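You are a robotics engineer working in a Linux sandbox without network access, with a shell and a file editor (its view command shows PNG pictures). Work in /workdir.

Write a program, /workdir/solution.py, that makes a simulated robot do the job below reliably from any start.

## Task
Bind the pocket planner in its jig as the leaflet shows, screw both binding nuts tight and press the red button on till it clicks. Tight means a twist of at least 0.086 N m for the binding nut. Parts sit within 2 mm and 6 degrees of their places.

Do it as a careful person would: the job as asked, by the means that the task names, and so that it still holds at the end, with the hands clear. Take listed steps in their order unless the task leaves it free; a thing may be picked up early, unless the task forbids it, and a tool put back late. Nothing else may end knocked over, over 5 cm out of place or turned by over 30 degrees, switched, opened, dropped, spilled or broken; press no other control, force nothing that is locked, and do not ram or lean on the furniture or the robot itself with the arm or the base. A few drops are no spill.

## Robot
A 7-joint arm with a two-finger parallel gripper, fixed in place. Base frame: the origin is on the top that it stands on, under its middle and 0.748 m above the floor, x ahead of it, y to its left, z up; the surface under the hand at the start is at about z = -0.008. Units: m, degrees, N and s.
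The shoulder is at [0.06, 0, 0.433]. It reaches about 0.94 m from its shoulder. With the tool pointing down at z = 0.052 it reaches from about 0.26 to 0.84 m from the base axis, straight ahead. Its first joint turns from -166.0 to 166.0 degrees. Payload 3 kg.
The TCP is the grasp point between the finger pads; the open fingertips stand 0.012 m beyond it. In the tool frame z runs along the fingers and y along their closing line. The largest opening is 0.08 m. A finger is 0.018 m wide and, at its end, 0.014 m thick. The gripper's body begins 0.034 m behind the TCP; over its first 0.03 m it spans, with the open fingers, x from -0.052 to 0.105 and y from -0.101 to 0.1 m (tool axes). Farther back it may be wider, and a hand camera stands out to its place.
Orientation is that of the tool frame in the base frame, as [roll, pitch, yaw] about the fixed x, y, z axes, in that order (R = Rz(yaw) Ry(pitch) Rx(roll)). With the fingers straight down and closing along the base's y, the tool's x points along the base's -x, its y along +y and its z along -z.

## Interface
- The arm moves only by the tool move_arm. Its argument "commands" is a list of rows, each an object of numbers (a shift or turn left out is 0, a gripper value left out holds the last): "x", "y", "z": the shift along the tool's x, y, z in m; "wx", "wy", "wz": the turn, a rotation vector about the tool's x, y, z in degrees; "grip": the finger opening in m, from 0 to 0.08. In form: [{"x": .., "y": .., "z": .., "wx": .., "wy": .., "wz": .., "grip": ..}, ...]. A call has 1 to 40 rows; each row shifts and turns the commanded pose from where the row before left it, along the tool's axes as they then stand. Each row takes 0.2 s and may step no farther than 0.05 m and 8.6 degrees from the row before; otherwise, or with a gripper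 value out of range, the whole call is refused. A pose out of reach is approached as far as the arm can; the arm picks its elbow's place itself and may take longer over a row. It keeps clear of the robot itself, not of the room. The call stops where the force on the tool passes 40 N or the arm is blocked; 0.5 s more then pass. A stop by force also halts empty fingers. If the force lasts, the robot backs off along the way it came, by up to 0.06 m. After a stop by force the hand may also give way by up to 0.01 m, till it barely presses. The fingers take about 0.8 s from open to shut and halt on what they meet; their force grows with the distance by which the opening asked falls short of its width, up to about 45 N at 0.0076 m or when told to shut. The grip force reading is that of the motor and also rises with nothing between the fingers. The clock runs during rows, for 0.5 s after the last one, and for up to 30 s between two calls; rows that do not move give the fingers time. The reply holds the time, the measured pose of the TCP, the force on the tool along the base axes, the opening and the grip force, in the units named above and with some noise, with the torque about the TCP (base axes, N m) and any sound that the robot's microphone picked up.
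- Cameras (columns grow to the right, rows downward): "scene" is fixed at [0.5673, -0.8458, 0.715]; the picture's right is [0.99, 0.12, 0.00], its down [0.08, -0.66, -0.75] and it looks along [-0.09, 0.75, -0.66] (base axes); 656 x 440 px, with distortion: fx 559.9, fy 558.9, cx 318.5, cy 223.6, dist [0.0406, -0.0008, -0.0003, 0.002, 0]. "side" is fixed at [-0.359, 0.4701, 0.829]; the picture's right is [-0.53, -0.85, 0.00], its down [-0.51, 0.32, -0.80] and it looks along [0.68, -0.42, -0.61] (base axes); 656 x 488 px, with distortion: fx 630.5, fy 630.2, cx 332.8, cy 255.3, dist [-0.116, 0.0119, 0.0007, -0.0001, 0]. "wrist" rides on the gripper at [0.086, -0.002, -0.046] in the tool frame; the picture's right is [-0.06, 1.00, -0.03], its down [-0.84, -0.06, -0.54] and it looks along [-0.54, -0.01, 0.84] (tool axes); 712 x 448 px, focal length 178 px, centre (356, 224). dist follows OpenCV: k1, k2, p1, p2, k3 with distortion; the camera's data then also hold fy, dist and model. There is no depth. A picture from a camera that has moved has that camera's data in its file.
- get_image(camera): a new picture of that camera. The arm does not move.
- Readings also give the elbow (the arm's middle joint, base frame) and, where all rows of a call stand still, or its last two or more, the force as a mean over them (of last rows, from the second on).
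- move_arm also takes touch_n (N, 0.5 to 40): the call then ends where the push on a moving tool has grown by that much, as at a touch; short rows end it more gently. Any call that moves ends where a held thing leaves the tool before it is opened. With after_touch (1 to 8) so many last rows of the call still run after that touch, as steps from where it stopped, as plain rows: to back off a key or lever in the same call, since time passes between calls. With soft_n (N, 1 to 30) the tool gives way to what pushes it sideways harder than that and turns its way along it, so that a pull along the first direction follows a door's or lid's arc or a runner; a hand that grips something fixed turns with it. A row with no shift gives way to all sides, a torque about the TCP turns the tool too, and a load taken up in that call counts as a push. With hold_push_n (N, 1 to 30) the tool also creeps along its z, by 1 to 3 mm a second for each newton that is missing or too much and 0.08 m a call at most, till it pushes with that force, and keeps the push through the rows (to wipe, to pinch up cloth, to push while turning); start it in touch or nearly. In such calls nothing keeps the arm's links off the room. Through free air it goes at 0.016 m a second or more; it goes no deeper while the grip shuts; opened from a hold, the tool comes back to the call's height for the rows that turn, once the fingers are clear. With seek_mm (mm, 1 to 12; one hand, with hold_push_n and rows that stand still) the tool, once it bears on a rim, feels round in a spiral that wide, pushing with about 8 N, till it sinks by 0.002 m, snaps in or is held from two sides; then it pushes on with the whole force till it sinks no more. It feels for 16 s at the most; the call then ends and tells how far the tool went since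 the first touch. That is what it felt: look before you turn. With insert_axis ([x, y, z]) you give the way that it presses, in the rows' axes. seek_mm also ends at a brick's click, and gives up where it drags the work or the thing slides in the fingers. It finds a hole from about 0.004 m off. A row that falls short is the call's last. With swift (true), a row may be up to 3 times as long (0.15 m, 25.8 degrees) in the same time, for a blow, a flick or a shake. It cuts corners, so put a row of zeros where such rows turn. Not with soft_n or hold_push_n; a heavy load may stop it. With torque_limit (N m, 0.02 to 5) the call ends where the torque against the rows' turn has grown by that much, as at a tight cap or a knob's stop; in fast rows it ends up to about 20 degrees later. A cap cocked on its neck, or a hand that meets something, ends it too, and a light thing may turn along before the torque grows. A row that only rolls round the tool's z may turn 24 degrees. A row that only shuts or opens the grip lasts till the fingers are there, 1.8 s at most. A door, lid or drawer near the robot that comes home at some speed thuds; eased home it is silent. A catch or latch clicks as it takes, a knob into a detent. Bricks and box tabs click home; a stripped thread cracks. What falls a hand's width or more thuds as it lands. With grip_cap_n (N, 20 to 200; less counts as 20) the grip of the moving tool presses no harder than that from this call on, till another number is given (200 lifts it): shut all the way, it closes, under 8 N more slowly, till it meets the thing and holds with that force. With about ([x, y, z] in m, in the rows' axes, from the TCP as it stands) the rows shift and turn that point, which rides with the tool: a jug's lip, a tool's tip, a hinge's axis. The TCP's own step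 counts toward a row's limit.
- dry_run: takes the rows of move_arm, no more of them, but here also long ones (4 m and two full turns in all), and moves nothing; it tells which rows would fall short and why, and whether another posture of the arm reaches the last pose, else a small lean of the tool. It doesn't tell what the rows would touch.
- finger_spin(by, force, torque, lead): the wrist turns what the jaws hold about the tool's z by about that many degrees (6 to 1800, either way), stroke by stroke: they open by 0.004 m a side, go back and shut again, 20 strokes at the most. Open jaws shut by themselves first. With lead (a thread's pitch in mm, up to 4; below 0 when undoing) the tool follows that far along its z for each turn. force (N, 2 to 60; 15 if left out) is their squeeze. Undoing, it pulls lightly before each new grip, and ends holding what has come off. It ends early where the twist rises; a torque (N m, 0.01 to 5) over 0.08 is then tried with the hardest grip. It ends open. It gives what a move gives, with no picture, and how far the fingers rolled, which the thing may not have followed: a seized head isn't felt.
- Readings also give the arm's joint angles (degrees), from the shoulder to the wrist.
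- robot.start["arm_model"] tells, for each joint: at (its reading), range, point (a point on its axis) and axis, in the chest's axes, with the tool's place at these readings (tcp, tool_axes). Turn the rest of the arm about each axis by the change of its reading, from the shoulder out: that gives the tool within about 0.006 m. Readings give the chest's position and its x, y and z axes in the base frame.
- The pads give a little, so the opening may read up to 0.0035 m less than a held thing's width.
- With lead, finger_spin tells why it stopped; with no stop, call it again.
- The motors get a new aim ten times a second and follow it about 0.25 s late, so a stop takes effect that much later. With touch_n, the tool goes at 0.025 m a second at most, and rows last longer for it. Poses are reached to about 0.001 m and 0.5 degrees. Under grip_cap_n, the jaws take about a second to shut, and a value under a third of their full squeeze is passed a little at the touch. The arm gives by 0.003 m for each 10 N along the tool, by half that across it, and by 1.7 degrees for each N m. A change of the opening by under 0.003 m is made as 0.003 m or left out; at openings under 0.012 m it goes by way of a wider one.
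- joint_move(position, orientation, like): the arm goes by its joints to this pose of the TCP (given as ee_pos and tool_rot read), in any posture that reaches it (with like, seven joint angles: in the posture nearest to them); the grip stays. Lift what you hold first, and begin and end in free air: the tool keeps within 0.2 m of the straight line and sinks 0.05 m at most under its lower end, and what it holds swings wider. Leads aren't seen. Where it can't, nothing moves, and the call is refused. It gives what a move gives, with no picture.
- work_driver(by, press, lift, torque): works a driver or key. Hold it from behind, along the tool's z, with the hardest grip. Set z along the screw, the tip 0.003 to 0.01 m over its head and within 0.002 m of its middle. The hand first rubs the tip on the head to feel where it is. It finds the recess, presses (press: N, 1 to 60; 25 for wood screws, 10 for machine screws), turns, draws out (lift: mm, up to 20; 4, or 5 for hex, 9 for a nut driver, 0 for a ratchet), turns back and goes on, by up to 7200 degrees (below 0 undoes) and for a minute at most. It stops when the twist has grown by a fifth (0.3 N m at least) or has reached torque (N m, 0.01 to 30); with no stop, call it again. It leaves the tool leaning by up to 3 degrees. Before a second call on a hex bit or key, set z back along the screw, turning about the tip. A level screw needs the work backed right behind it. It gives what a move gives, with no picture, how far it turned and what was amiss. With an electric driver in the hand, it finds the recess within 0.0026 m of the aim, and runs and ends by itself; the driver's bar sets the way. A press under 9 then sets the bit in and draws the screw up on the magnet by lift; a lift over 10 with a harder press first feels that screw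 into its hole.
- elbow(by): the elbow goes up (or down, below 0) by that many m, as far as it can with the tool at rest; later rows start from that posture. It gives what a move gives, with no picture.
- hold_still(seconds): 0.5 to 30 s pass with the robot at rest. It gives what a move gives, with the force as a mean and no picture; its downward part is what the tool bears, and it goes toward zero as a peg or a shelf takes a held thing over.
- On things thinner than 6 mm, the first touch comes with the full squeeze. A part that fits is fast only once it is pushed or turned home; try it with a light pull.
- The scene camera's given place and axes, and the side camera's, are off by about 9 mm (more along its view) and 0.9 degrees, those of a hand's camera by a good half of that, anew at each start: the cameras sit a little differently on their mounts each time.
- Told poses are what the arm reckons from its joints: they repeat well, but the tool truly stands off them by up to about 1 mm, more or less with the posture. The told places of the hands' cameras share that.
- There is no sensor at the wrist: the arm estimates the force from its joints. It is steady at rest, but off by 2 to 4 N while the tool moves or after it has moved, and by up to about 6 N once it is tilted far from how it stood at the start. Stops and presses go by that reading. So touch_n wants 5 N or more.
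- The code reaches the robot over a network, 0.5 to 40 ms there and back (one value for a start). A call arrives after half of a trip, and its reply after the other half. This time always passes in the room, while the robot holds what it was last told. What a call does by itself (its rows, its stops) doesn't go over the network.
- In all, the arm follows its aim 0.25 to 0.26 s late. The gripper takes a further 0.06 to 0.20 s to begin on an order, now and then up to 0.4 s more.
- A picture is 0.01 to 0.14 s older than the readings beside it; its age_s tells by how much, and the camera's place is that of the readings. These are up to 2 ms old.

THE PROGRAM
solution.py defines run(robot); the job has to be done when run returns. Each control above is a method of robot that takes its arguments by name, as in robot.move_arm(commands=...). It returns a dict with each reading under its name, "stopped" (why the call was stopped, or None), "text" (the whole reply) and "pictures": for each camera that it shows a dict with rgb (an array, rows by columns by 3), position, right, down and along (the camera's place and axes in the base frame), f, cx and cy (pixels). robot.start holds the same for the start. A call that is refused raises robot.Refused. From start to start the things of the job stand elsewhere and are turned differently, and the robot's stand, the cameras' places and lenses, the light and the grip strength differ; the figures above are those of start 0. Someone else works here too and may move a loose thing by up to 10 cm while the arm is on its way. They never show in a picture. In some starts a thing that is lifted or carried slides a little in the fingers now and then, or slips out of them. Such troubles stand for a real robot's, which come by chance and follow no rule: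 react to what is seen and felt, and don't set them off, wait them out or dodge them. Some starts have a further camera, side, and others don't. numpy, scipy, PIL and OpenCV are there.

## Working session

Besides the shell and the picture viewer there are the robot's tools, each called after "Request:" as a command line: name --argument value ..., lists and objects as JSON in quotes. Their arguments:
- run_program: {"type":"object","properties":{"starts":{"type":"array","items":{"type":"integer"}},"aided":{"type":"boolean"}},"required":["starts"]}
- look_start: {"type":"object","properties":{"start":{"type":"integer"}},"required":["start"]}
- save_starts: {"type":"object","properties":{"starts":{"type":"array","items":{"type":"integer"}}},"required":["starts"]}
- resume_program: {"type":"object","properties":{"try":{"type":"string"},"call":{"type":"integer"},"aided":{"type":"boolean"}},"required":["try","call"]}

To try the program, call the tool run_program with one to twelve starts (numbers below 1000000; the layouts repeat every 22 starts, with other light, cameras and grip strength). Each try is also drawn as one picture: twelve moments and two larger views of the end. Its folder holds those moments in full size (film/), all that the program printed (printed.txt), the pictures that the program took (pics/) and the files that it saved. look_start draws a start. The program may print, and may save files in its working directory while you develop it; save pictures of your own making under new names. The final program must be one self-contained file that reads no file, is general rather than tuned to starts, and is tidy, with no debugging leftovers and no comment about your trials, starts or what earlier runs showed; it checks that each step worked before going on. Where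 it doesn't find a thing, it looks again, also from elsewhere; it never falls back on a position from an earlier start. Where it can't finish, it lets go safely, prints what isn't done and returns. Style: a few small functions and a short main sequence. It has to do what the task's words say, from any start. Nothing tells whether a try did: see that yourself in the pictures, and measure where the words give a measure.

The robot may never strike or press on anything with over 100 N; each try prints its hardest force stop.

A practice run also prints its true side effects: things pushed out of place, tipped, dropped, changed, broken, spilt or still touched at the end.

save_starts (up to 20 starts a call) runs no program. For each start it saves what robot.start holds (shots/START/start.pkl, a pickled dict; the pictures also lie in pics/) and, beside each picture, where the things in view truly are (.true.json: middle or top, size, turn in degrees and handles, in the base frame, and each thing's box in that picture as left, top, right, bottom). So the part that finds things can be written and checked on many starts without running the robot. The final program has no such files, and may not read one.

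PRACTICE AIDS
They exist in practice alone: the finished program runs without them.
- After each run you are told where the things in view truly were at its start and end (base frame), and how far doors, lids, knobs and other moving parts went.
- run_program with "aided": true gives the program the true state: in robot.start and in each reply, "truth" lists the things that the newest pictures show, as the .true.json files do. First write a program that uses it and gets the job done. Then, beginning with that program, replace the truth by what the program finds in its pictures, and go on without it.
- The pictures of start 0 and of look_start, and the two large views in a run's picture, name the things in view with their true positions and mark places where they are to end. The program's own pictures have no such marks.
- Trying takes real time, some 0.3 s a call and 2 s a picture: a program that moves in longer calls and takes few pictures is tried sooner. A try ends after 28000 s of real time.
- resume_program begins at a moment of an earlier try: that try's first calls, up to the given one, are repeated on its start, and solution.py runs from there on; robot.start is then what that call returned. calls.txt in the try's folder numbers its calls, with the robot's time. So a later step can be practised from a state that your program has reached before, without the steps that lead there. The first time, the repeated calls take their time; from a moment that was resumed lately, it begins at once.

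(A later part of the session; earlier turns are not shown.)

Request:
run_program --starts '[4420,4421,4422,4423,4424,4425,4426,4427,4428,4429,4430,4436]'

```text
start 4420: the program ran to its end; ended at 1244 s after 647 calls; force stops 0; side effects: none; picture: runs/051_start4420/film.png
truly, at the start (base frame, m): binding jig middle [0.323, 0.322, 0.016], turned -88.0 degrees; back cover middle [0.14, 0.463, 0.029], turned -47.0 degrees; page block middle [0.306, 0.695, 0.017], turned 114.0 degrees; pink divider middle [0.406, -0.002, 0.016], turned 119.0 degrees; page block middle [0.317, 0.612, 0.017], turned 120.0 degrees; purple divider middle [0.249, 0.037, 0.016], turned -69.0 degrees; page block middle [0.33, 0.523, 0.017], turned 106.0 degrees; green divider middle [0.219, 0.114, 0.016], turned -73.0 degrees; page block middle [0.272, -0.046, 0.017], turned -56.0 degrees; yellow divider middle [0.355, 0.158, 0.016], turned 87.0 degrees; page block middle [0.189, 0.592, 0.017], turned -63.0 degrees; orange divider middle [0.38, 0.073, 0.016], turned -64.0 degrees; front cover middle [0.175, 0.683, 0.018], turned -77.0 degrees; binding nut middle [0.16, 0.346, 0.014], turned 46.0 degrees; binding nut middle [0.164, 0.23, 0.014], turned -134.0 degrees; cover button middle [0.172, 0.268, 0.013], turned 12.0 degrees
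truly, at the end (base frame, m): binding jig middle [0.324, 0.322, 0.016], turned -88.0 degrees; back cover middle [0.324, 0.322, 0.048], turned -88.0 degrees; page block middle [0.324, 0.322, 0.049], turned -88.0 degrees; pink divider middle [0.32, 0.322, 0.035], turned -88.0 degrees; page block middle [0.324, 0.322, 0.038], turned -88.0 degrees; purple divider middle [0.32, 0.322, 0.04], turned -88.0 degrees; page block middle [0.324, 0.322, 0.032], turned -88.0 degrees; green divider middle [0.32, 0.322, 0.046], turned -88.0 degrees; page block middle [0.324, 0.322, 0.054], turned -87.0 degrees; yellow divider middle [0.32, 0.322, 0.051], turned -87.0 degrees; page block middle [0.324, 0.322, 0.043], turned -88.0 degrees; orange divider middle [0.32, 0.321, 0.057], turned -87.0 degrees; front cover middle [0.324, 0.322, 0.061], turned -87.0 degrees; binding nut middle [0.353, 0.341, 0.066], turned 5.0 degrees; binding nut middle [0.294, 0.339, 0.066], turned 94.0 degrees; cover button middle [0.325, 0.31, 0.065], turned 11.0 degrees
The planner is bound.

start 4421: the program ran to its end; ended at 1312 s after 626 calls; force stops 0; side effects: none; picture: runs/051_start4421/film.png
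truly, at the start (base frame, m): binding jig middle [0.347, 0.305, 0.008], turned -95.0 degrees; back cover middle [0.179, 0.516, 0.022], turned -116.0 degrees; page block middle [0.395, 0.69, 0.008], turned 90.0 degrees; pink divider middle [0.395, 0.076, 0.007], turned -99.0 degrees; page block middle [0.39, 0.612, 0.008], turned -97.0 degrees; purple divider middle [0.269, 0.163, 0.007], turned -92.0 degrees; page block middle [0.389, 0.528, 0.008], turned 81.0 degrees; green divider middle [0.268, 0.075, 0.007], turned 87.0 degrees; page block middle [0.26, -0.01, 0.008], turned 86.0 degrees; yellow divider middle [0.403, 0.155, 0.007], turned 84.0 degrees; page block middle [0.259, 0.62, 0.008], turned -87.0 degrees; orange divider middle [0.398, -0.012, 0.007], turned 95.0 degrees; front cover middle [0.259, 0.702, 0.009], turned 91.0 degrees; binding nut middle [0.18, 0.357, -0.004], turned -71.0 degrees; binding nut middle [0.231, 0.4, 0.004], turned -175.0 degrees; cover button middle [0.226, 0.308, 0.003], turned 107.0 degrees
truly, at the end (base frame, m): binding jig middle [0.347, 0.305, 0.008], turned -95.0 degrees; back cover middle [0.348, 0.304, 0.042], turned -95.0 degrees; page block middle [0.347, 0.304, 0.043], turned -95.0 degrees; pink divider middle [0.344, 0.304, 0.028], turned -95.0 degrees; page block middle [0.348, 0.304, 0.031], turned -95.0 degrees; purple divider middle [0.343, 0.304, 0.034], turned -95.0 degrees; page block middle [0.348, 0.304, 0.025], turned -95.0 degrees; green divider middle [0.344, 0.304, 0.04], turned -95.0 degrees; page block middle [0.348, 0.304, 0.048], turned -95.0 degrees; yellow divider middle [0.343, 0.304, 0.046], turned -95.0 degrees; page block middle [0.348, 0.304, 0.037], turned -95.0 degrees; orange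 divider middle [0.343, 0.304, 0.051], turned -95.0 degrees; front cover middle [0.347, 0.304, 0.056], turned -95.0 degrees; binding nut middle [0.318, 0.327, 0.061], turned 30.0 degrees; binding nut middle [0.381, 0.321, 0.061], turned -49.0 degrees; cover button middle [0.346, 0.291, 0.06], turned 99.0 degrees
The planner is bound.

start 4422: the program ran to its end; ended at 1432 s after 685 calls; force stops 0; side effects: none; picture: runs/051_start4422/film.png
truly, at the start (base frame, m): binding jig middle [0.551, -0.026, 0.008], turned 133.0 degrees; back cover middle [0.308, -0.072, 0.025], turned 53.0 degrees; page block middle [0.742, -0.358, 0.011], turned 9.0 degrees; pink divider middle [0.805, -0.227, 0.009], turned 124.0 degrees; page block middle [0.387, 0.143, 0.011], turned -52.0 degrees; purple divider middle [0.721, -0.189, 0.009], turned 145.0 degrees; page block middle [0.457, 0.074, 0.011], turned -54.0 degrees; green divider middle [0.646, -0.144, 0.009], turned 151.0 degrees; page block middle [0.32, 0.198, 0.011], turned -53.0 degrees; yellow divider middle [0.654, -0.32, 0.009], turned 175.0 degrees; page block middle [0.214, 0.089, 0.011], turned -51.0 degrees; orange divider middle [0.573, -0.269, 0.009], turned 143.0 degrees; front cover middle [0.282, 0.034, 0.012], turned 122.0 degrees; binding nut middle [0.403, -0.189, 0.005], turned 105.0 degrees; binding nut middle [0.479, -0.206, 0.005], turned 70.0 degrees; cover button middle [0.435, -0.199, 0.004], turned 132.0 degrees
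truly, at the end (base frame, m): binding jig middle [0.55, -0.026, 0.008], turned 133.0 degrees; back cover middle [0.55, -0.026, 0.04], turned -47.0 degrees; page block middle [0.55, -0.025, 0.04], turned -48.0 degrees; pink divider middle [0.547, -0.028, 0.027], turned -48.0 degrees; page block middle [0.55, -0.025, 0.029], turned -48.0 degrees; purple divider middle [0.547, -0.028, 0.032], turned -48.0 degrees; page block middle [0.55, -0.026, 0.024], turned -47.0 degrees; green divider middle [0.547, -0.028, 0.037], turned -48.0 degrees; page block middle [0.55, -0.025, 0.035], turned -48.0 degrees; yellow divider middle [0.547, -0.028, 0.043], turned -48.0 degrees; page block middle [0.55, -0.025, 0.046], turned -48.0 degrees; orange divider middle [0.547, -0.028, 0.048], turned -48.0 degrees; front cover middle [0.55, -0.025, 0.052], turned -47.0 degrees; binding nut middle [0.559, 0.008, 0.057], turned -22.0 degrees; binding nut middle [0.516, -0.032, 0.057], turned -157.0 degrees; cover button middle [0.558, -0.034, 0.057], turned -64.0 degrees
binding nut: it slipped out of the fingers
The planner is bound.

start 4423: the program ran to its end; ended at 1335 s after 677 calls; force stops 0; side effects: none; picture: runs/051_start4423/film.png
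truly, at the start (base frame, m): binding jig middle [0.524, -0.124, 0.011], turned 130.0 degrees; back cover middle [0.264, -0.076, 0.027], turned 119.0 degrees; page block middle [0.34, 0.17, 0.012], turned 114.0 degrees; pink divider middle [0.568, -0.367, 0.01], turned -51.0 degrees; page block middle [0.384, 0.092, 0.012], turned 117.0 degrees; purple divider middle [0.508, -0.302, 0.01], turned 132.0 degrees; page block middle [0.629, -0.431, 0.012], turned -53.0 degrees; green divider middle [0.672, -0.285, 0.01], turned -67.0 degrees; page block middle [0.227, 0.094, 0.012], turned 120.0 degrees; yellow divider middle [0.621, -0.212, 0.01], turned -73.0 degrees; page block middle [0.438, 0.028, 0.012], turned 122.0 degrees; orange divider middle [0.732, -0.347, 0.01], turned -72.0 degrees; front cover middle [0.271, 0.021, 0.013], turned -54.0 degrees; binding nut middle [0.336, -0.19, 0.007], turned -145.0 degrees; binding nut middle [0.372, -0.254, 0.007], turned 0.0 degrees; cover button middle [0.401, -0.275, 0.006], turned -33.0 degrees
truly, at the end (base frame, m): binding jig middle [0.524, -0.124, 0.011], turned 130.0 degrees; back cover middle [0.524, -0.124, 0.044], turned -50.0 degrees; page block middle [0.524, -0.123, 0.045], turned -50.0 degrees; pink divider middle [0.521, -0.126, 0.03], turned -50.0 degrees; page block middle [0.524, -0.123, 0.033], turned -50.0 degrees; purple divider middle [0.521, -0.126, 0.036], turned -50.0 degrees; page block middle [0.525, -0.123, 0.039], turned -50.0 degrees; green divider middle [0.521, -0.126, 0.042], turned -50.0 degrees; page block middle [0.524, -0.123, 0.05], turned -50.0 degrees; yellow divider middle [0.521, -0.126, 0.048], turned -50.0 degrees; page block middle [0.524, -0.124, 0.028], turned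 -50.0 degrees; orange divider middle [0.521, -0.125, 0.053], turned -50.0 degrees; front cover middle [0.524, -0.123, 0.057], turned -50.0 degrees; binding nut middle [0.535, -0.089, 0.063], turned -90.0 degrees; binding nut middle [0.488, -0.129, 0.063], turned 66.0 degrees; cover button middle [0.532, -0.132, 0.062], turned 145.0 degrees
page block: it slipped out of the fingers
orange divider: it slipped out of the fingers
The planner is bound.

start 4424: the program ran to its end; ended at 3319 s after 1923 calls; force stops 0; side effects: none; picture: runs/051_start4424/film.png
truly, at the start (base frame, m): binding jig middle [0.47, 0.03, 0.012], turned -139.0 degrees; back cover middle [0.467, 0.334, 0.027], turned -121.0 degrees; page block middle [0.721, 0.276, 0.012], turned -141.0 degrees; pink divider middle [0.336, -0.148, 0.01], turned -106.0 degrees; page block middle [0.193, -0.192, 0.012], turned 81.0 degrees; purple divider middle [0.237, -0.035, 0.01], turned -105.0 degrees; page block middle [0.59, 0.179, 0.012], turned -146.0 degrees; green divider middle [0.219, -0.109, 0.01], turned 80.0 degrees; page block middle [0.651, 0.227, 0.012], turned 30.0 degrees; yellow divider middle [0.362, -0.076, 0.01], turned -109.0 degrees; page block middle [0.578, 0.327, 0.012], turned 25.0 degrees; orange divider middle [0.316, -0.227, 0.01], turned -115.0 degrees; front cover middle [0.64, 0.379, 0.013], turned 22.0 degrees; binding nut middle [0.383, 0.166, 0.008], turned 2.0 degrees; binding nut middle [0.301, 0.139, 0.008], turned 143.0 degrees; cover button middle [0.345, 0.168, 0.007], turned 74.0 degrees
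truly, at the end (base frame, m): binding jig middle [0.47, 0.03, 0.012], turned -139.0 degrees; back cover middle [0.47, 0.03, 0.047], turned -139.0 degrees; page block middle [0.47, 0.03, 0.047], turned -138.0 degrees; pink divider middle [0.467, 0.033, 0.033], turned -138.0 degrees; page block middle [0.47, 0.03, 0.053], turned -138.0 degrees; purple divider middle [0.467, 0.034, 0.039], turned -138.0 degrees; page block middle [0.47, 0.03, 0.03], turned -138.0 degrees; green divider middle [0.467, 0.033, 0.044], turned -138.0 degrees; page block middle [0.47, 0.03, 0.036], turned -138.0 degrees; yellow divider middle [0.467, 0.033, 0.05], turned -138.0 degrees; page block middle [0.471, 0.03, 0.041], turned -138.0 degrees; orange divider middle [0.467, 0.033, 0.056], turned -139.0 degrees; front cover middle [0.47, 0.03, 0.06], turned -138.0 degrees; binding nut middle [0.477, 0.057, 0.069], turned 46.0 degrees; binding nut middle [0.506, 0.019, 0.066], turned 27.0 degrees; cover button middle [0.343, 0.166, 0.007], turned 72.0 degrees
binding nut: the binding nut can't be taken
binding nut: the binding nut can't be taken
binding nut: the binding nut can't be taken
binding nut: the binding nut can't be taken
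binding nut: the binding nut can't be taken
Stopped, because the binding nut is not in its place. Not done: binding nut, button

start 4425: the program ran to its end; ended at 2237 s after 1068 calls; force stops 0; side effects: none; picture: runs/051_start4425/film.png
truly, at the start (base frame, m): binding jig middle [0.386, 0.349, 0.016], turned 3.0 degrees; back cover middle [0.25, 0.186, 0.031], turned 162.0 degrees; page block middle [0.064, 0.397, 0.018], turned -14.0 degrees; pink divider middle [0.53, 0.234, 0.017], turned -175.0 degrees; page block middle [0.152, 0.394, 0.018], turned 163.0 degrees; purple divider middle [0.599, 0.381, 0.017], turned 28.0 degrees; page block middle [0.706, 0.251, 0.018], turned 12.0 degrees; green divider middle [0.512, 0.378, 0.017], turned 9.0 degrees; page block middle [0.057, 0.258, 0.018], turned -171.0 degrees; yellow divider middle [0.697, 0.392, 0.017], turned -140.0 degrees; page block middle [0.155, 0.251, 0.018], turned 172.0 degrees; orange divider middle [0.621, 0.243, 0.017], turned -161.0 degrees; front cover middle [0.241, 0.401, 0.019], turned 155.0 degrees; binding nut middle [0.357, 0.185, 0.014], turned -23.0 degrees; binding nut middle [0.406, 0.201, 0.014], turned 7.0 degrees; cover button middle [0.438, 0.184, 0.013], turned -97.0 degrees
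truly, at the end (base frame, m): binding jig middle [0.386, 0.348, 0.016], turned 3.0 degrees; back cover middle [0.386, 0.348, 0.048], turned 4.0 degrees; page block middle [0.386, 0.348, 0.038], turned 4.0 degrees; pink divider middle [0.386, 0.343, 0.035], turned 4.0 degrees; page block middle [0.386, 0.348, 0.032], turned 4.0 degrees; purple divider middle [0.386, 0.343, 0.041], turned 4.0 degrees; page block middle [0.386, 0.348, 0.043], turned 4.0 degrees; green divider middle [0.386, 0.344, 0.046], turned 4.0 degrees; page block middle [0.386, 0.348, 0.054], turned 4.0 degrees; yellow divider middle [0.386, 0.344, 0.052], turned 4.0 degrees; page block middle [0.386, 0.348, 0.049], turned 4.0 degrees; orange divider middle [0.387, 0.344, 0.057], turned 4.0 degrees; front cover middle [0.386, 0.347, 0.061], turned 4.0 degrees; binding nut middle [0.37, 0.317, 0.066], turned -167.0 degrees; binding nut middle [0.365, 0.376, 0.066], turned -145.0 degrees; cover button middle [0.398, 0.348, 0.065], turned 82.0 degrees
page block: it slipped out of the fingers
page block: it slipped out of the fingers
page block: the page block can't be taken
The planner is bound.

start 4426: the program ran to its end; ended at 1250 s after 640 calls; force stops 0; side effects: none; picture: runs/051_start4426/film.png
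truly, at the start (base frame, m): binding jig middle [0.45, 0.393, 0.008], turned 5.0 degrees; back cover middle [0.328, 0.251, 0.028], turned -84.0 degrees; page block middle [0.125, 0.4, 0.008], turned 16.0 degrees; pink divider middle [0.602, 0.411, 0.007], turned -180.0 degrees; page block middle [0.14, 0.271, 0.008], turned 6.0 degrees; purple divider middle [0.624, 0.266, 0.007], turned -9.0 degrees; page block middle [0.298, 0.417, 0.008], turned 12.0 degrees; green divider middle [0.704, 0.284, 0.007], turned -6.0 degrees; page block middle [0.789, 0.299, 0.008], turned 8.0 degrees; yellow divider middle [0.773, 0.432, 0.007], turned -176.0 degrees; page block middle [0.226, 0.274, 0.008], turned -175.0 degrees; orange divider middle [0.691, 0.422, 0.007], turned -167.0 degrees; front cover middle [0.213, 0.406, 0.009], turned -2.0 degrees; binding nut middle [0.422, 0.23, 0.004], turned -16.0 degrees; binding nut middle [0.55, 0.246, -0.004], turned 129.0 degrees; cover button middle [0.495, 0.213, 0.003], turned -151.0 degrees
truly, at the end (base frame, m): binding jig middle [0.45, 0.393, 0.008], turned 5.0 degrees; back cover middle [0.45, 0.393, 0.041], turned 5.0 degrees; page block middle [0.45, 0.394, 0.036], turned 5.0 degrees; pink divider middle [0.45, 0.389, 0.028], turned 5.0 degrees; page block middle [0.451, 0.393, 0.048], turned 5.0 degrees; purple divider middle [0.45, 0.389, 0.033], turned 5.0 degrees; page block middle [0.45, 0.393, 0.025], turned 5.0 degrees; green divider middle [0.45, 0.389, 0.039], turned 5.0 degrees; page block middle [0.45, 0.393, 0.042], turned 5.0 degrees; yellow divider middle [0.451, 0.389, 0.045], turned 5.0 degrees; page block middle [0.45, 0.393, 0.031], turned 5.0 degrees; orange divider middle [0.451, 0.389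, 0.051], turned 5.0 degrees; front cover middle [0.45, 0.393, 0.055], turned 5.0 degrees; binding nut middle [0.428, 0.422, 0.06], turned -43.0 degrees; binding nut middle [0.433, 0.36, 0.06], turned -27.0 degrees; cover button middle [0.462, 0.394, 0.059], turned 31.0 degrees
page block: it slipped out of the fingers
The planner is bound.

start 4427: the program ran to its end; ended at 1289 s after 648 calls; force stops 0; side effects: none; picture: runs/051_start4427/film.png
truly, at the start (base frame, m): binding jig middle [0.334, -0.434, 0.011], turned -103.0 degrees; back cover middle [0.244, -0.27, 0.031], turned 95.0 degrees; page block middle [0.217, -0.762, 0.011], turned 115.0 degrees; pink divider middle [0.194, -0.596, 0.01], turned 92.0 degrees; page block middle [0.377, -0.172, 0.011], turned 88.0 degrees; purple divider middle [0.327, -0.579, 0.01], turned -104.0 degrees; page block middle [0.382, -0.259, 0.011], turned 104.0 degrees; green divider middle [0.204, -0.677, 0.01], turned 107.0 degrees; page block middle [0.228, -0.101, 0.011], turned 99.0 degrees; yellow divider middle [0.34, -0.665, 0.01], turned -92.0 degrees; page block middle [0.364, -0.087, 0.011], turned 98.0 degrees; orange divider middle [0.346, -0.754, 0.01], turned 102.0 degrees; front cover middle [0.238, -0.189, 0.013], turned 106.0 degrees; binding nut middle [0.152, -0.365, 0.007], turned -30.0 degrees; binding nut middle [0.171, -0.395, 0.007], turned 171.0 degrees; cover button middle [0.148, -0.444, 0.006], turned -173.0 degrees
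truly, at the end (base frame, m): binding jig middle [0.334, -0.434, 0.011], turned -102.0 degrees; back cover middle [0.334, -0.434, 0.045], turned -102.0 degrees; page block middle [0.334, -0.434, 0.04], turned -102.0 degrees; pink divider middle [0.33, -0.433, 0.031], turned -102.0 degrees; page block middle [0.334, -0.434, 0.034], turned -102.0 degrees; purple divider middle [0.33, -0.433, 0.037], turned -102.0 degrees; page block middle [0.334, -0.434, 0.028], turned -102.0 degrees; green divider middle [0.33, -0.433, 0.043], turned -102.0 degrees; page block middle [0.333, -0.433, 0.051], turned -102.0 degrees; yellow divider middle [0.33, -0.432, 0.049], turned -102.0 degrees; page block middle [0.334, -0.434, 0.046], turned -102.0 degrees; orange divider middle [0.329, -0.432, 0.054], turned -102.0 degrees; front cover middle [0.334, -0.433, 0.059], turned -102.0 degrees; binding nut middle [0.307, -0.408, 0.064], turned -10.0 degrees; binding nut middle [0.369, -0.421, 0.064], turned 12.0 degrees; cover button middle [0.332, -0.446, 0.063], turned -3.0 degrees
page block: it slipped out of the fingers
green divider: it slipped out of the fingers
green divider: it slipped out of the fingers
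The planner is bound.

start 4428: the program ran to its end; ended at 1314 s after 650 calls; force stops 0; side effects: none; picture: runs/051_start4428/film.png
truly, at the start (base frame, m): binding jig middle [0.262, 0.355, 0.009], turned -89.0 degrees; back cover middle [0.171, 0.498, 0.03], turned -156.0 degrees; page block middle [0.286, 0.695, 0.012], turned 115.0 degrees; pink divider middle [0.345, 0.115, 0.011], turned -79.0 degrees; page block middle [0.213, 0.018, 0.012], turned -100.0 degrees; purple divider middle [0.192, 0.191, 0.011], turned -91.0 degrees; page block middle [0.307, 0.52, 0.012], turned -82.0 degrees; green divider middle [0.203, 0.108, 0.011], turned 82.0 degrees; page block middle [0.142, 0.678, 0.012], turned -96.0 degrees; yellow divider middle [0.355, 0.024, 0.011], turned -88.0 degrees; page block middle [0.148, 0.591, 0.012], turned -73.0 degrees; orange divider middle [0.332, 0.209, 0.011], turned -90.0 degrees; front cover middle [0.29, 0.611, 0.013], turned -79.0 degrees; binding nut middle [0.107, 0.378, 0.007], turned -114.0 degrees; binding nut middle [0.126, 0.293, 0.007], turned 173.0 degrees; cover button middle [0.107, 0.341, 0.006], turned -158.0 degrees
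truly, at the end (base frame, m): binding jig middle [0.263, 0.355, 0.009], turned -89.0 degrees; back cover middle [0.263, 0.355, 0.041], turned -88.0 degrees; page block middle [0.263, 0.355, 0.036], turned -88.0 degrees; pink divider middle [0.259, 0.354, 0.028], turned -88.0 degrees; page block middle [0.263, 0.355, 0.047], turned -88.0 degrees; purple divider middle [0.259, 0.355, 0.033], turned -88.0 degrees; page block middle [0.263, 0.355, 0.025], turned -88.0 degrees; green divider middle [0.259, 0.355, 0.039], turned -88.0 degrees; page block middle [0.264, 0.355, 0.041], turned -88.0 degrees; yellow divider middle [0.26, 0.354, 0.044], turned -88.0 degrees; page block middle [0.263, 0.355, 0.031], turned -88.0 degrees; orange divider middle [0.259, 0.354, 0.049], turned -88.0 degrees; front cover middle [0.263, 0.355, 0.053], turned -88.0 degrees; binding nut middle [0.233, 0.372, 0.058], turned -48.0 degrees; binding nut middle [0.291, 0.374, 0.058], turned -10.0 degrees; cover button middle [0.263, 0.343, 0.058], turned -169.0 degrees
The planner is bound.

start 4429: the program ran to its end; ended at 1276 s after 619 calls; force stops 0; side effects: none; picture: runs/051_start4429/film.png
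truly, at the start (base frame, m): binding jig middle [0.533, -0.07, 0.011], turned -56.0 degrees; back cover middle [0.317, -0.105, 0.026], turned 166.0 degrees; page block middle [0.673, -0.405, 0.012], turned -55.0 degrees; pink divider middle [0.649, -0.198, 0.011], turned 123.0 degrees; page block middle [0.369, 0.102, 0.012], turned -54.0 degrees; purple divider middle [0.61, -0.35, 0.011], turned -39.0 degrees; page block middle [0.44, 0.049, 0.012], turned 140.0 degrees; green divider middle [0.552, -0.291, 0.011], turned -39.0 degrees; page block middle [0.225, 0.055, 0.012], turned 140.0 degrees; yellow divider middle [0.706, -0.247, 0.011], turned 130.0 degrees; page block middle [0.289, 0.006, 0.012], turned 134.0 degrees; orange divider middle [0.767, -0.309, 0.011], turned 157.0 degrees; front cover middle [0.306, 0.155, 0.014], turned -47.0 degrees; binding nut middle [0.389, -0.138, 0.009], turned -22.0 degrees; binding nut middle [0.449, -0.186, 0.009], turned -131.0 degrees; cover button middle [0.403, -0.175, 0.008], turned 134.0 degrees
truly, at the end (base frame, m): binding jig middle [0.533, -0.07, 0.011], turned -56.0 degrees; back cover middle [0.533, -0.07, 0.043], turned -57.0 degrees; page block middle [0.533, -0.069, 0.038], turned -56.0 degrees; pink divider middle [0.53, -0.071, 0.03], turned -56.0 degrees; page block middle [0.534, -0.069, 0.033], turned -56.0 degrees; purple divider middle [0.53, -0.071, 0.035], turned -56.0 degrees; page block middle [0.533, -0.069, 0.027], turned -56.0 degrees; green divider middle [0.53, -0.071, 0.041], turned -57.0 degrees; page block middle [0.533, -0.07, 0.049], turned -56.0 degrees; yellow divider middle [0.53, -0.071, 0.046], turned -56.0 degrees; page block middle [0.533, -0.069, 0.044], turned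 -56.0 degrees; orange divider middle [0.529, -0.071, 0.052], turned -57.0 degrees; front cover middle [0.533, -0.069, 0.055], turned -57.0 degrees; binding nut middle [0.547, -0.038, 0.061], turned 86.0 degrees; binding nut middle [0.499, -0.07, 0.061], turned -36.0 degrees; cover button middle [0.539, -0.079, 0.06], turned 101.0 degrees
The planner is bound.

start 4430: the program ran to its end; ended at 1458 s after 740 calls; force stops 0; side effects: none; picture: runs/051_start4430/film.png
truly, at the start (base frame, m): binding jig middle [0.358, -0.243, 0.015], turned -97.0 degrees; back cover middle [0.243, -0.081, 0.035], turned -136.0 degrees; page block middle [0.386, 0.081, 0.016], turned 102.0 degrees; pink divider middle [0.205, -0.468, 0.015], turned -88.0 degrees; page block middle [0.376, -0.001, 0.016], turned 100.0 degrees; purple divider middle [0.347, -0.459, 0.015], turned -97.0 degrees; page block middle [0.369, -0.091, 0.016], turned 82.0 degrees; green divider middle [0.343, -0.549, 0.015], turned 107.0 degrees; page block middle [0.218, -0.549, 0.016], turned 79.0 degrees; yellow divider middle [0.205, -0.378, 0.015], turned -88.0 degrees; page block middle [0.244, 0.018, 0.016], turned -88.0 degrees; orange divider middle [0.338, -0.38, 0.015], turned -80.0 degrees; front cover middle [0.255, 0.092, 0.017], turned -82.0 degrees; binding nut middle [0.152, -0.205, 0.012], turned 84.0 degrees; binding nut middle [0.154, -0.281, 0.012], turned 90.0 degrees; cover button middle [0.177, -0.253, 0.011], turned 112.0 degrees
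truly, at the end (base frame, m): binding jig middle [0.358, -0.242, 0.015], turned -97.0 degrees; back cover middle [0.358, -0.243, 0.047], turned -97.0 degrees; page block middle [0.358, -0.243, 0.042], turned -97.0 degrees; pink divider middle [0.354, -0.243, 0.034], turned -97.0 degrees; page block middle [0.358, -0.243, 0.036], turned -97.0 degrees; purple divider middle [0.354, -0.243, 0.039], turned -97.0 degrees; page block middle [0.358, -0.243, 0.031], turned -97.0 degrees; green divider middle [0.355, -0.242, 0.045], turned -97.0 degrees; page block middle [0.358, -0.242, 0.047], turned -97.0 degrees; yellow divider middle [0.355, -0.242, 0.05], turned -97.0 degrees; page block middle [0.358, -0.243, 0.053], turned -97.0 degrees; orange divider middle [0.355, -0.242, 0.056], turned -97.0 degrees; front cover middle [0.359, -0.242, 0.059], turned -97.0 degrees; binding nut middle [0.39, -0.228, 0.065], turned 131.0 degrees; binding nut middle [0.331, -0.221, 0.065], turned -101.0 degrees; cover button middle [0.357, -0.254, 0.064], turned -84.0 degrees
pink divider: it slipped out of the fingers
page block: it slipped out of the fingers
page block: it slipped out of the fingers
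The planner is bound.

start 4436: the program ran to its end; ended at 1260 s after 622 calls; force stops 0; side effects: none; picture: runs/051_start4436/film.png
truly, at the start (base frame, m): binding jig middle [0.397, 0.371, 0.009], turned 13.0 degrees; back cover middle [0.257, 0.272, 0.03], turned 59.0 degrees; page block middle [0.052, 0.385, 0.012], turned -180.0 degrees; pink divider middle [0.552, 0.272, 0.011], turned 15.0 degrees; page block middle [0.143, 0.394, 0.012], turned -9.0 degrees; purple divider middle [0.532, 0.419, 0.011], turned 12.0 degrees; page block middle [0.742, 0.301, 0.012], turned -168.0 degrees; green divider middle [0.644, 0.285, 0.011], turned -176.0 degrees; page block middle [0.069, 0.245, 0.012], turned -170.0 degrees; yellow divider middle [0.712, 0.444, 0.011], turned 161.0 degrees; page block middle [0.163, 0.254, 0.012], turned -148.0 degrees; orange divider middle [0.622, 0.427, 0.011], turned -176.0 degrees; front cover middle [0.234, 0.41, 0.013], turned 14.0 degrees; binding nut middle [0.364, 0.222, 0.007], turned -82.0 degrees; binding nut middle [0.455, 0.224, 0.007], turned 18.0 degrees; cover button middle [0.399, 0.218, 0.006], turned -89.0 degrees
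truly, at the end (base frame, m): binding jig middle [0.397, 0.371, 0.009], turned 13.0 degrees; back cover middle [0.397, 0.371, 0.039], turned 14.0 degrees; page block middle [0.397, 0.371, 0.029], turned 14.0 degrees; pink divider middle [0.398, 0.367, 0.026], turned 14.0 degrees; page block middle [0.397, 0.371, 0.024], turned 14.0 degrees; purple divider middle [0.398, 0.367, 0.031], turned 14.0 degrees; page block middle [0.398, 0.371, 0.034], turned 14.0 degrees; green divider middle [0.398, 0.367, 0.037], turned 14.0 degrees; page block middle [0.398, 0.37, 0.044], turned 14.0 degrees; yellow divider middle [0.398, 0.367, 0.042], turned 14.0 degrees; page block middle [0.397, 0.371, 0.039], turned 14.0 degrees; orange divider middle [0.398, 0.368, 0.047], turned 14.0 degrees; front cover middle [0.397, 0.371, 0.05], turned 13.0 degrees; binding nut middle [0.387, 0.34, 0.055], turned 169.0 degrees; binding nut middle [0.374, 0.393, 0.055], turned -103.0 degrees; cover button middle [0.408, 0.373, 0.055], turned -89.0 degrees
The planner is bound.
```

```bash
cd /workdir && md5sum solution.py old/final_050.py && ls runs/051_start4424 runs/051_start4424/pics | head -80 && cat runs/051_start4424/printed.txt && wc -l runs/051_start4424/calls.txt
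```

```text
75d74a270b59c35a04f1846eaf7ecb2b  solution.py
75d74a270b59c35a04f1846eaf7ecb2b  old/final_050.py
runs/051_start4424:
calls.txt
film
film.png
pics
printed.txt
solution.py

runs/051_start4424/pics:
000_scene.json
000_scene.png
000_side.json
000_side.png
000_wrist.json
000_wrist.png
003_wrist.json
003_wrist.png
007_wrist.json
007_wrist.png
021_wrist.json
021_wrist.png
023_wrist.json
023_wrist.png
025_wrist.json
025_wrist.png
028_wrist.json
028_wrist.png
030_wrist.json
030_wrist.png
035_wrist.json
035_wrist.png
040_wrist.json
040_wrist.png
042_wrist.json
042_wrist.png
048_wrist.json
048_wrist.png
052_wrist.json
052_wrist.png
055_wrist.json
055_wrist.png
065_wrist.json
065_wrist.png
072_wrist.json
072_wrist.png
075_wrist.json
075_wrist.png
080_wrist.json
080_wrist.png
087_wrist.json
087_wrist.png
089_wrist.json
089_wrist.png
093_wrist.json
093_wrist.png
099_wrist.json
099_wrist.png
1014_wrist.json
1014_wrist.png
1017_wrist.json
1017_wrist.png
1034_wrist.json
1034_wrist.png
1037_wrist.json
1037_wrist.png
1055_wrist.json
1055_wrist.png
1058_wrist.json
1058_wrist.png
1077_wrist.json
1077_wrist.png
1080_wrist.json
1080_wrist.png
108_wrist.json
108_wrist.png
1097_wrist.json
1097_wrist.png
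1100_wrist.json
1100_wrist.png
1118_wrist.json
binding nut: the binding nut can't be taken
binding nut: the binding nut can't be taken
binding nut: the binding nut can't be taken
binding nut: the binding nut can't be taken
binding nut: the binding nut can't be taken
Stopped, because the binding nut is not in its place. Not done: binding nut, button
1923 runs/051_start4424/calls.txt
```

```bash
cd /workdir && cat src/70* src/90*
```

```text
# ---------------------------------------------------------------- the nuts and the button

SEARCH_SPOTS = [(0, -0.16), (-0.15, -0.12), (0.15, -0.12), (-0.15, 0), (0.15, 0), (0, 0),
                (0, -0.28), (-0.3, -0.1), (0.3, -0.1)]
TIPPING_SPOT, WIDER_GAP, PINCH_HEIGHT = (10, -30), (0, -35), 0.002


class Fitter(Handler):
    """Fetches the nuts and the button and fixes them on the stack."""

    def __init__(self, work):
        super().__init__(work)
        self.opening = self.span(17)

    def seek(self, spot):
        """Look at a spot from two sides and note the loose fittings round it; gives the views."""
        work = self.work
        views = work.two_views(spot)
        seen = see_fittings(views, [level_at(spot, work.desk + z * work.mm) for z in (7, 15, 25, 68)], 0.14)
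        work.loose = [(colour, pose) for colour, pose in seen if (inv(work.leaflet) @ pose)[2, 3] > 0.008
                      and pose[2, 3] > work.desk - 0.008
                      and all(apart(pose, work.stack_pose(0, other)) > 0.008 for other in work.fitted)
                      ] + [entry for entry in work.loose if apart(entry[1], spot) > 0.1]
        return views

    def find(self, part):
        """The pose of a loose fitting as seen from close by."""
        work = self.work
        self.arm.grip(0.08)
        spots = [pose for colour, pose in work.loose if colour == part.colour]
        for spot in spots + [work.jig @ shift(x, y) for x, y in SEARCH_SPOTS]:
            for _ in range(3):
                views = self.seek(spot)
                near = [pose for colour, pose in work.loose if colour == part.colour]
                if not near:
                    break
                pose = min(near, key=lambda other: apart(other, spot) > 0.02)
                if apart(pose, spot) < 0.02:
                    say('  found', place(pose) * 1e3, slant(pose), (pose[2, 3] - work.desk) * 1e3)
                    work.loose = [entry for entry in work.loose if entry[1] is not pose]
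                    work.see_ground(views)
                    return pose
                spot = pose
        work.slide_tray(2, WIDER_GAP)
        raise Trouble(f"the {part.name} is not to be seen")

    def make_room(self, pose):
        """Slide the small tray off the jig if the fitting lies between them; false if that is of no use."""
        x, y, z = apply(inv(levelled(self.work.trays[2][1])), middle(pose)) / self.work.mm
        return abs(x) < 80 and 26 < y < 55 and z < 18 and self.work.slide_tray(2, WIDER_GAP)

    def grasps(self, pose):
        """Poses of the tool that pinch a fitting's rim with the fingertips just over what it lies on."""
        lying = abs(pose[2, 2]) < 0.5
        floor = middle(pose)[2] - 0.0083 if lying else min(pose[2, 3], apply(pose, (0, 0, 0.01))[2])
        yaw = bearing(pose[:3, 2]) if lying else heading(self.work.trays[2][1]) + 90
        leans = (-20, -10, 0, 12, 25) if slant(pose) > 45 else (0, 10, -7, 20)
        ways = product(leans, (0, 0.004, -0.004, 0.0065, -0.0065), sorted([*range(-75, 90, 15), 88], key=abs), (0, 180))
        ways = sorted(ways, key=lambda way: (abs(way[1]) > 0.005, lying * min(way[2] % 90, -way[2] % 90)))
        for lean, offset, skew, flip in ways:
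            hand = hand_at([*middle(pose)[:2], floor + 0.008], yaw + skew + flip, lean) @ shift(offset, 0, -0.006)
            yield hand @ shift(z=apply(hand, fingers(0))[..., 2].min() - floor - PINCH_HEIGHT)

    def over(self, hand, held, height, spot):
        """The tool's pose shifted so that the held fitting is at this height over a spot of the stack."""
        return shift(*place(self.work.stack_pose(height, spot)) - place(hand @ held)) @ hand

    def goals(self, held, spot):
        """Poses of the tool that hold the fitting upright over a spot, or else that tip it over on the cover."""
        work, yaws = self.work, heading(self.work.jig) - 90 + np.array([0, 30, -30, 60, -60, 90, -90, 135, -135])
        tip = (bearing((-held[2, 2], held[0, 2])) + 135) % 360 - 135
        if abs(tip) < 35:
            return [self.over(hand_at((0, 0, 0), yaw, tip), held, POST_TOP + 4, spot) for yaw in yaws]
        skewed = abs(held[1, 2]) > 0.2
        leans = [tip + rest + short for rest, short in product((-90, 90) if skewed else (0, -90, 90), (0, -10, -18))]
        hands = [hand_at((0, 0, 0), yaw, lean) for lean, yaw in product(leans, yaws) if -35 < lean < 75]
        target, corners = place(work.stack_pose(work.stack, TIPPING_SPOT)), fingers(0).reshape(-1, 3)
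        corners = np.vstack([corners, apply(held, prism_corners(rod((0, 0), 7, 0, 10)) * work.mm)])
        return [shift(*target - [*middle(hand @ held)[:2], apply(hand, corners)[:, 2].min()]) @ hand for hand in hands]

    def plan(self, pose, spot):
        """The roomiest grasp with which the arm can take the fitting on, and the goals that go with it."""
        work = self.work
        for rim, hand in product((0.003, 0.001, -0.001, -0.003), self.grasps(pose)):
            tried = any(apart(hand, other) < 0.003 and norm(rotvec(inv(hand) @ other)) % 155 < 25
                        for other in self.blocked)
            if not tried and work.has_room(raised(hand, -PINCH_HEIGHT), self.opening, rim):
                goals = [goal for goal in self.goals(inv(hand) @ pose, spot) if work.has_room(goal, self.opening)]
                if goals and work.can_reach(hand) and any(work.can_carry(hand, goal) for goal in goals):
                    say('  plan', rim * 1e3, heading(hand) - heading(work.trays[2][1]), 180 - slant(hand), middle(inv(hand) @ pose)[0] * 1e3)
                    return hand, goals
        self.blocked.clear()
        raise Trouble("there is no room for the fingers")

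    def pick(self, part, pose, hand):
        """Feel for what the fitting lies on and pinch it just above that; gives how it is held, or None."""
        arm = self.arm
        self.work.visit(backed(hand, 0.07))
        arm.grip(self.opening)
        arm.settle(raised(hand, 0.035))
        floor = arm.sound(raised(hand, -PINCH_HEIGHT - 0.005))
        higher = 0 if floor is None else floor + PINCH_HEIGHT - hand[2, 3]
        say('    floor', floor is not None, higher * 1e3)
        if higher > 0.0035:
            self.blocked.append(hand)
            arm.try_move(raised(hand, 0.05), step=0.01)
            return None
        hand, pose = raised(hand, higher), raised(pose, higher)
        if not self.pinch(part, hand, 5, 21):
            return None
        held = inv(arm.pose) @ pose
        return shift(y=-middle(held)[1]) @ held

    def see_held(self, view, part, held):
        """Measure whether the fitting hangs lower in the fingers than was thought; gives how it sits now."""
        pose, eye, plain = self.arm.pose @ held, place(view.pose), partial(plainness, view, part.model)
        found = max((fit([view], part.model, raised(pose, -0.002 * k), rise=0, reach=4) for k in range(4)), key=plain)
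        seen, thought = middle(found.pose) - eye, middle(pose) - eye
        lower = thought[2] - seen[2] * norm(thought[:2]) / norm(seen[:2])
        say('    hangs', lower * 1e3, plain(found))
        return inv(self.arm.pose) @ raised(pose, -lower) if plain(found) > 1.25 and lower > 0.001 else held

    def fetch(self, part, spot):
        """Bring the fitting upright over a spot of the stack; one that lies otherwise is tipped over first."""
        work = self.work
        for _ in range(10):
            pose = self.find(part)
            work.loose.insert(0, (part.colour, pose))
            if self.make_room(pose):
                continue
            hand, goals = self.plan(pose, spot)
            held = self.pick(part, pose, hand)
            if held is None:
                continue
            work.loose.pop(0)
            self.arm.move(raised(self.arm.aim, 0.04), step=0.02)
            goal = next((goal for goal in goals if self.arm.reaches(*work.route(self.arm.aim, goal))), None)
            if goal is None:
                self.blocked.append(hand)
                raise Trouble(f"the {part.name} can't be carried like this")
            say('  goal', heading(goal) - heading(work.jig), 180 - slant(goal))
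            work.carry(raised(goal, 0.015))
            before, held = work.jig, self.look_down(part, held)
            goal = work.jig @ inv(before) @ goal
            if slant(pose) < 45:
                return goal, held
            self.put_down(raised(goal, -0.002))
            work.loose.insert(0, (part.colour, goal @ held))
        raise Trouble(f"the {part.name} can't be taken")

    def mount(self, part, spot, top):
        """Set the fitting loosely on the post or stud that has its top at this height."""
        work, arm = self.work, self.arm
        goal, held = self.fetch(part, spot)
        for dither in 3 * DITHER[1:5]:
            goal = shift(*dither) @ self.over(goal, held, top + 3, spot)
            arm.settle(goal)
            for stirs in range(3):
                if stirs:
                    arm.stir(raised(goal, arm.pose[2, 3] - goal[2, 3] - 0.001))
                arm.feel(raised(goal, -0.012))
                if stirs == 2:
                    held = self.see_held(arm.look(), part, held)
                sunk = top - work.height_of(arm.pose @ held)
                say('    mount', sunk, arm.reply["ft_force"], err(arm.pose, goal))
                if sunk > 1.2:
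                    return self.release()
            arm.move(raised(goal, 0.008), step=0.005)
            held = self.look_down(part, held)
        raise Trouble(f"the {part.name} does not go on")

    @patient
    def sits(self, part, spot):
        """Whether the fitting is seen on its post or stud."""
        work = self.work
        self.arm.grip(0.08)
        view = work.view_of(work.jig, heading(work.jig) - 90)
        work.see_jig(view)
        found = fit([view], part.model, work.stack_pose(work.stack + 3, spot), rise=0.003)
        say('    sits', err(found.pose, work.stack_pose(work.stack, spot))[:3], found.whole, distinctness([view], part.model, found.pose))
        return plainness(view, part.model, found) > 1.25 and apart(found.pose, work.stack_pose(0, spot)) < 0.003

    def proud(self, part, spot):
        """By how many millimetres the fitting is felt to stand off the cover."""
        top = self.work.stack_pose(self.work.stack + part.model[-1].top, spot)
        gap = (self.work.touch(place(top), heading(self.work.jig) - 90) - top[2, 3]) / self.work.mm
        say('    proud', gap)
        return gap

    @patient
    def tighten(self, post):
        """Spin a nut down its post; true if it stopped at the torque, down on the cover."""
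        work, arm = self.work, self.arm
        gap = self.proud(NUT, post)
        hand = hand_at(place(work.stack_pose(work.stack + gap + 3, post)) + [0, 0, FINGERTIP], heading(work.jig) - 90)
        arm.grip(self.opening)
        arm.settle(hand)
        tight = any(arm.spin(1800, 0.12) for _ in range(6)) and arm.spin(90, 0.14)
        arm.move(raised(arm.aim, 0.05), step=0.02)
        return tight and self.proud(NUT, post) < 1.5

    @patient
    def press(self, spot):
        """Press on the button with the shut fingertips, harder and harder; true if it clicked."""
        work, arm = self.work, self.arm
        hand = hand_at(place(work.stack_pose(work.stack + 9, spot)) + [0, 0, FINGERTIP], heading(work.jig) - 90)
        arm.grip(0)
        arm.move(raised(hand, 0.05), raised(hand, 0.012))
        arm.feel(raised(hand, -0.002))
        for _ in range(16):
            if arm.clicks or arm.reply["ft_force"][2] > 33:
                break
            arm.try_move(raised(arm.aim, -0.001), rest=2)
            say('    press', arm.reply["ft_force"], work.height_of(arm.pose))
        arm.move(raised(hand, 0.06), step=0.02)
        return arm.clicks > 0

    def fix(self, part, spot, top, fasten):
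        """Set a fitting on its spot and fasten it."""
        self.arm.clicks = 0
        for _ in range(3):
            if not self.sits(part, spot):
                self.persist(part, lambda: self.mount(part, spot, top), lambda: self.sits(part, spot))
            if fasten(spot):
                self.work.fitted.append(spot)
                return self.work.tidy()
        raise Trouble(f"the {part.name} is not fast")


# ---------------------------------------------------------------- the job

def steps(work, order):
    """The names and actions of the job's steps, for this order of the dividers."""
    stacker, fitter = Stacker(work), Fitter(work)
    sheets = [Part("back cover", "cover", BACK)]
    for colour in order:
        sheets += [Part("page block", "page", PAGE), Part(f"{colour} divider", colour, DIVIDER)]
    for sheet in sheets + [Part("front cover", "cover", FRONT)]:
        yield sheet.name, partial(stacker.add, sheet)
    for post in POSTS:
        yield NUT.name, partial(fitter.fix, NUT, post, POST_TOP, fitter.tighten)
    yield BUTTON.name, partial(fitter.fix, BUTTON, STUD, STUD_TOP, fitter.press)


def run(robot):
    arm = Arm(robot)
    work, to_do = Workplace(arm), [("the whole job", None)]
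    try:
        to_do = list(steps(work, work.survey()))
        while to_do:
            to_do[0][1]()
            to_do.pop(0)
            say('STATE' if len(to_do) == 3 else 'st', repr([a.tolist() for a in (work.jig, work.leaflet, work.seat, work.arm.calibration.mount)] + [float(work.mm), work.stack]))
        print("The planner is bound.")
    except (Trouble, robot.Refused) as trouble:
        print(f"Stopped, because {trouble}. Not done:", ", ".join(name for name, _ in to_do))
    with suppress(Trouble, robot.Refused):
        arm.grip(max(arm.reply["opening"], 0.03))
        arm.move(raised(arm.aim, 0.04), aloft(raised(arm.aim, 0.04)))
```

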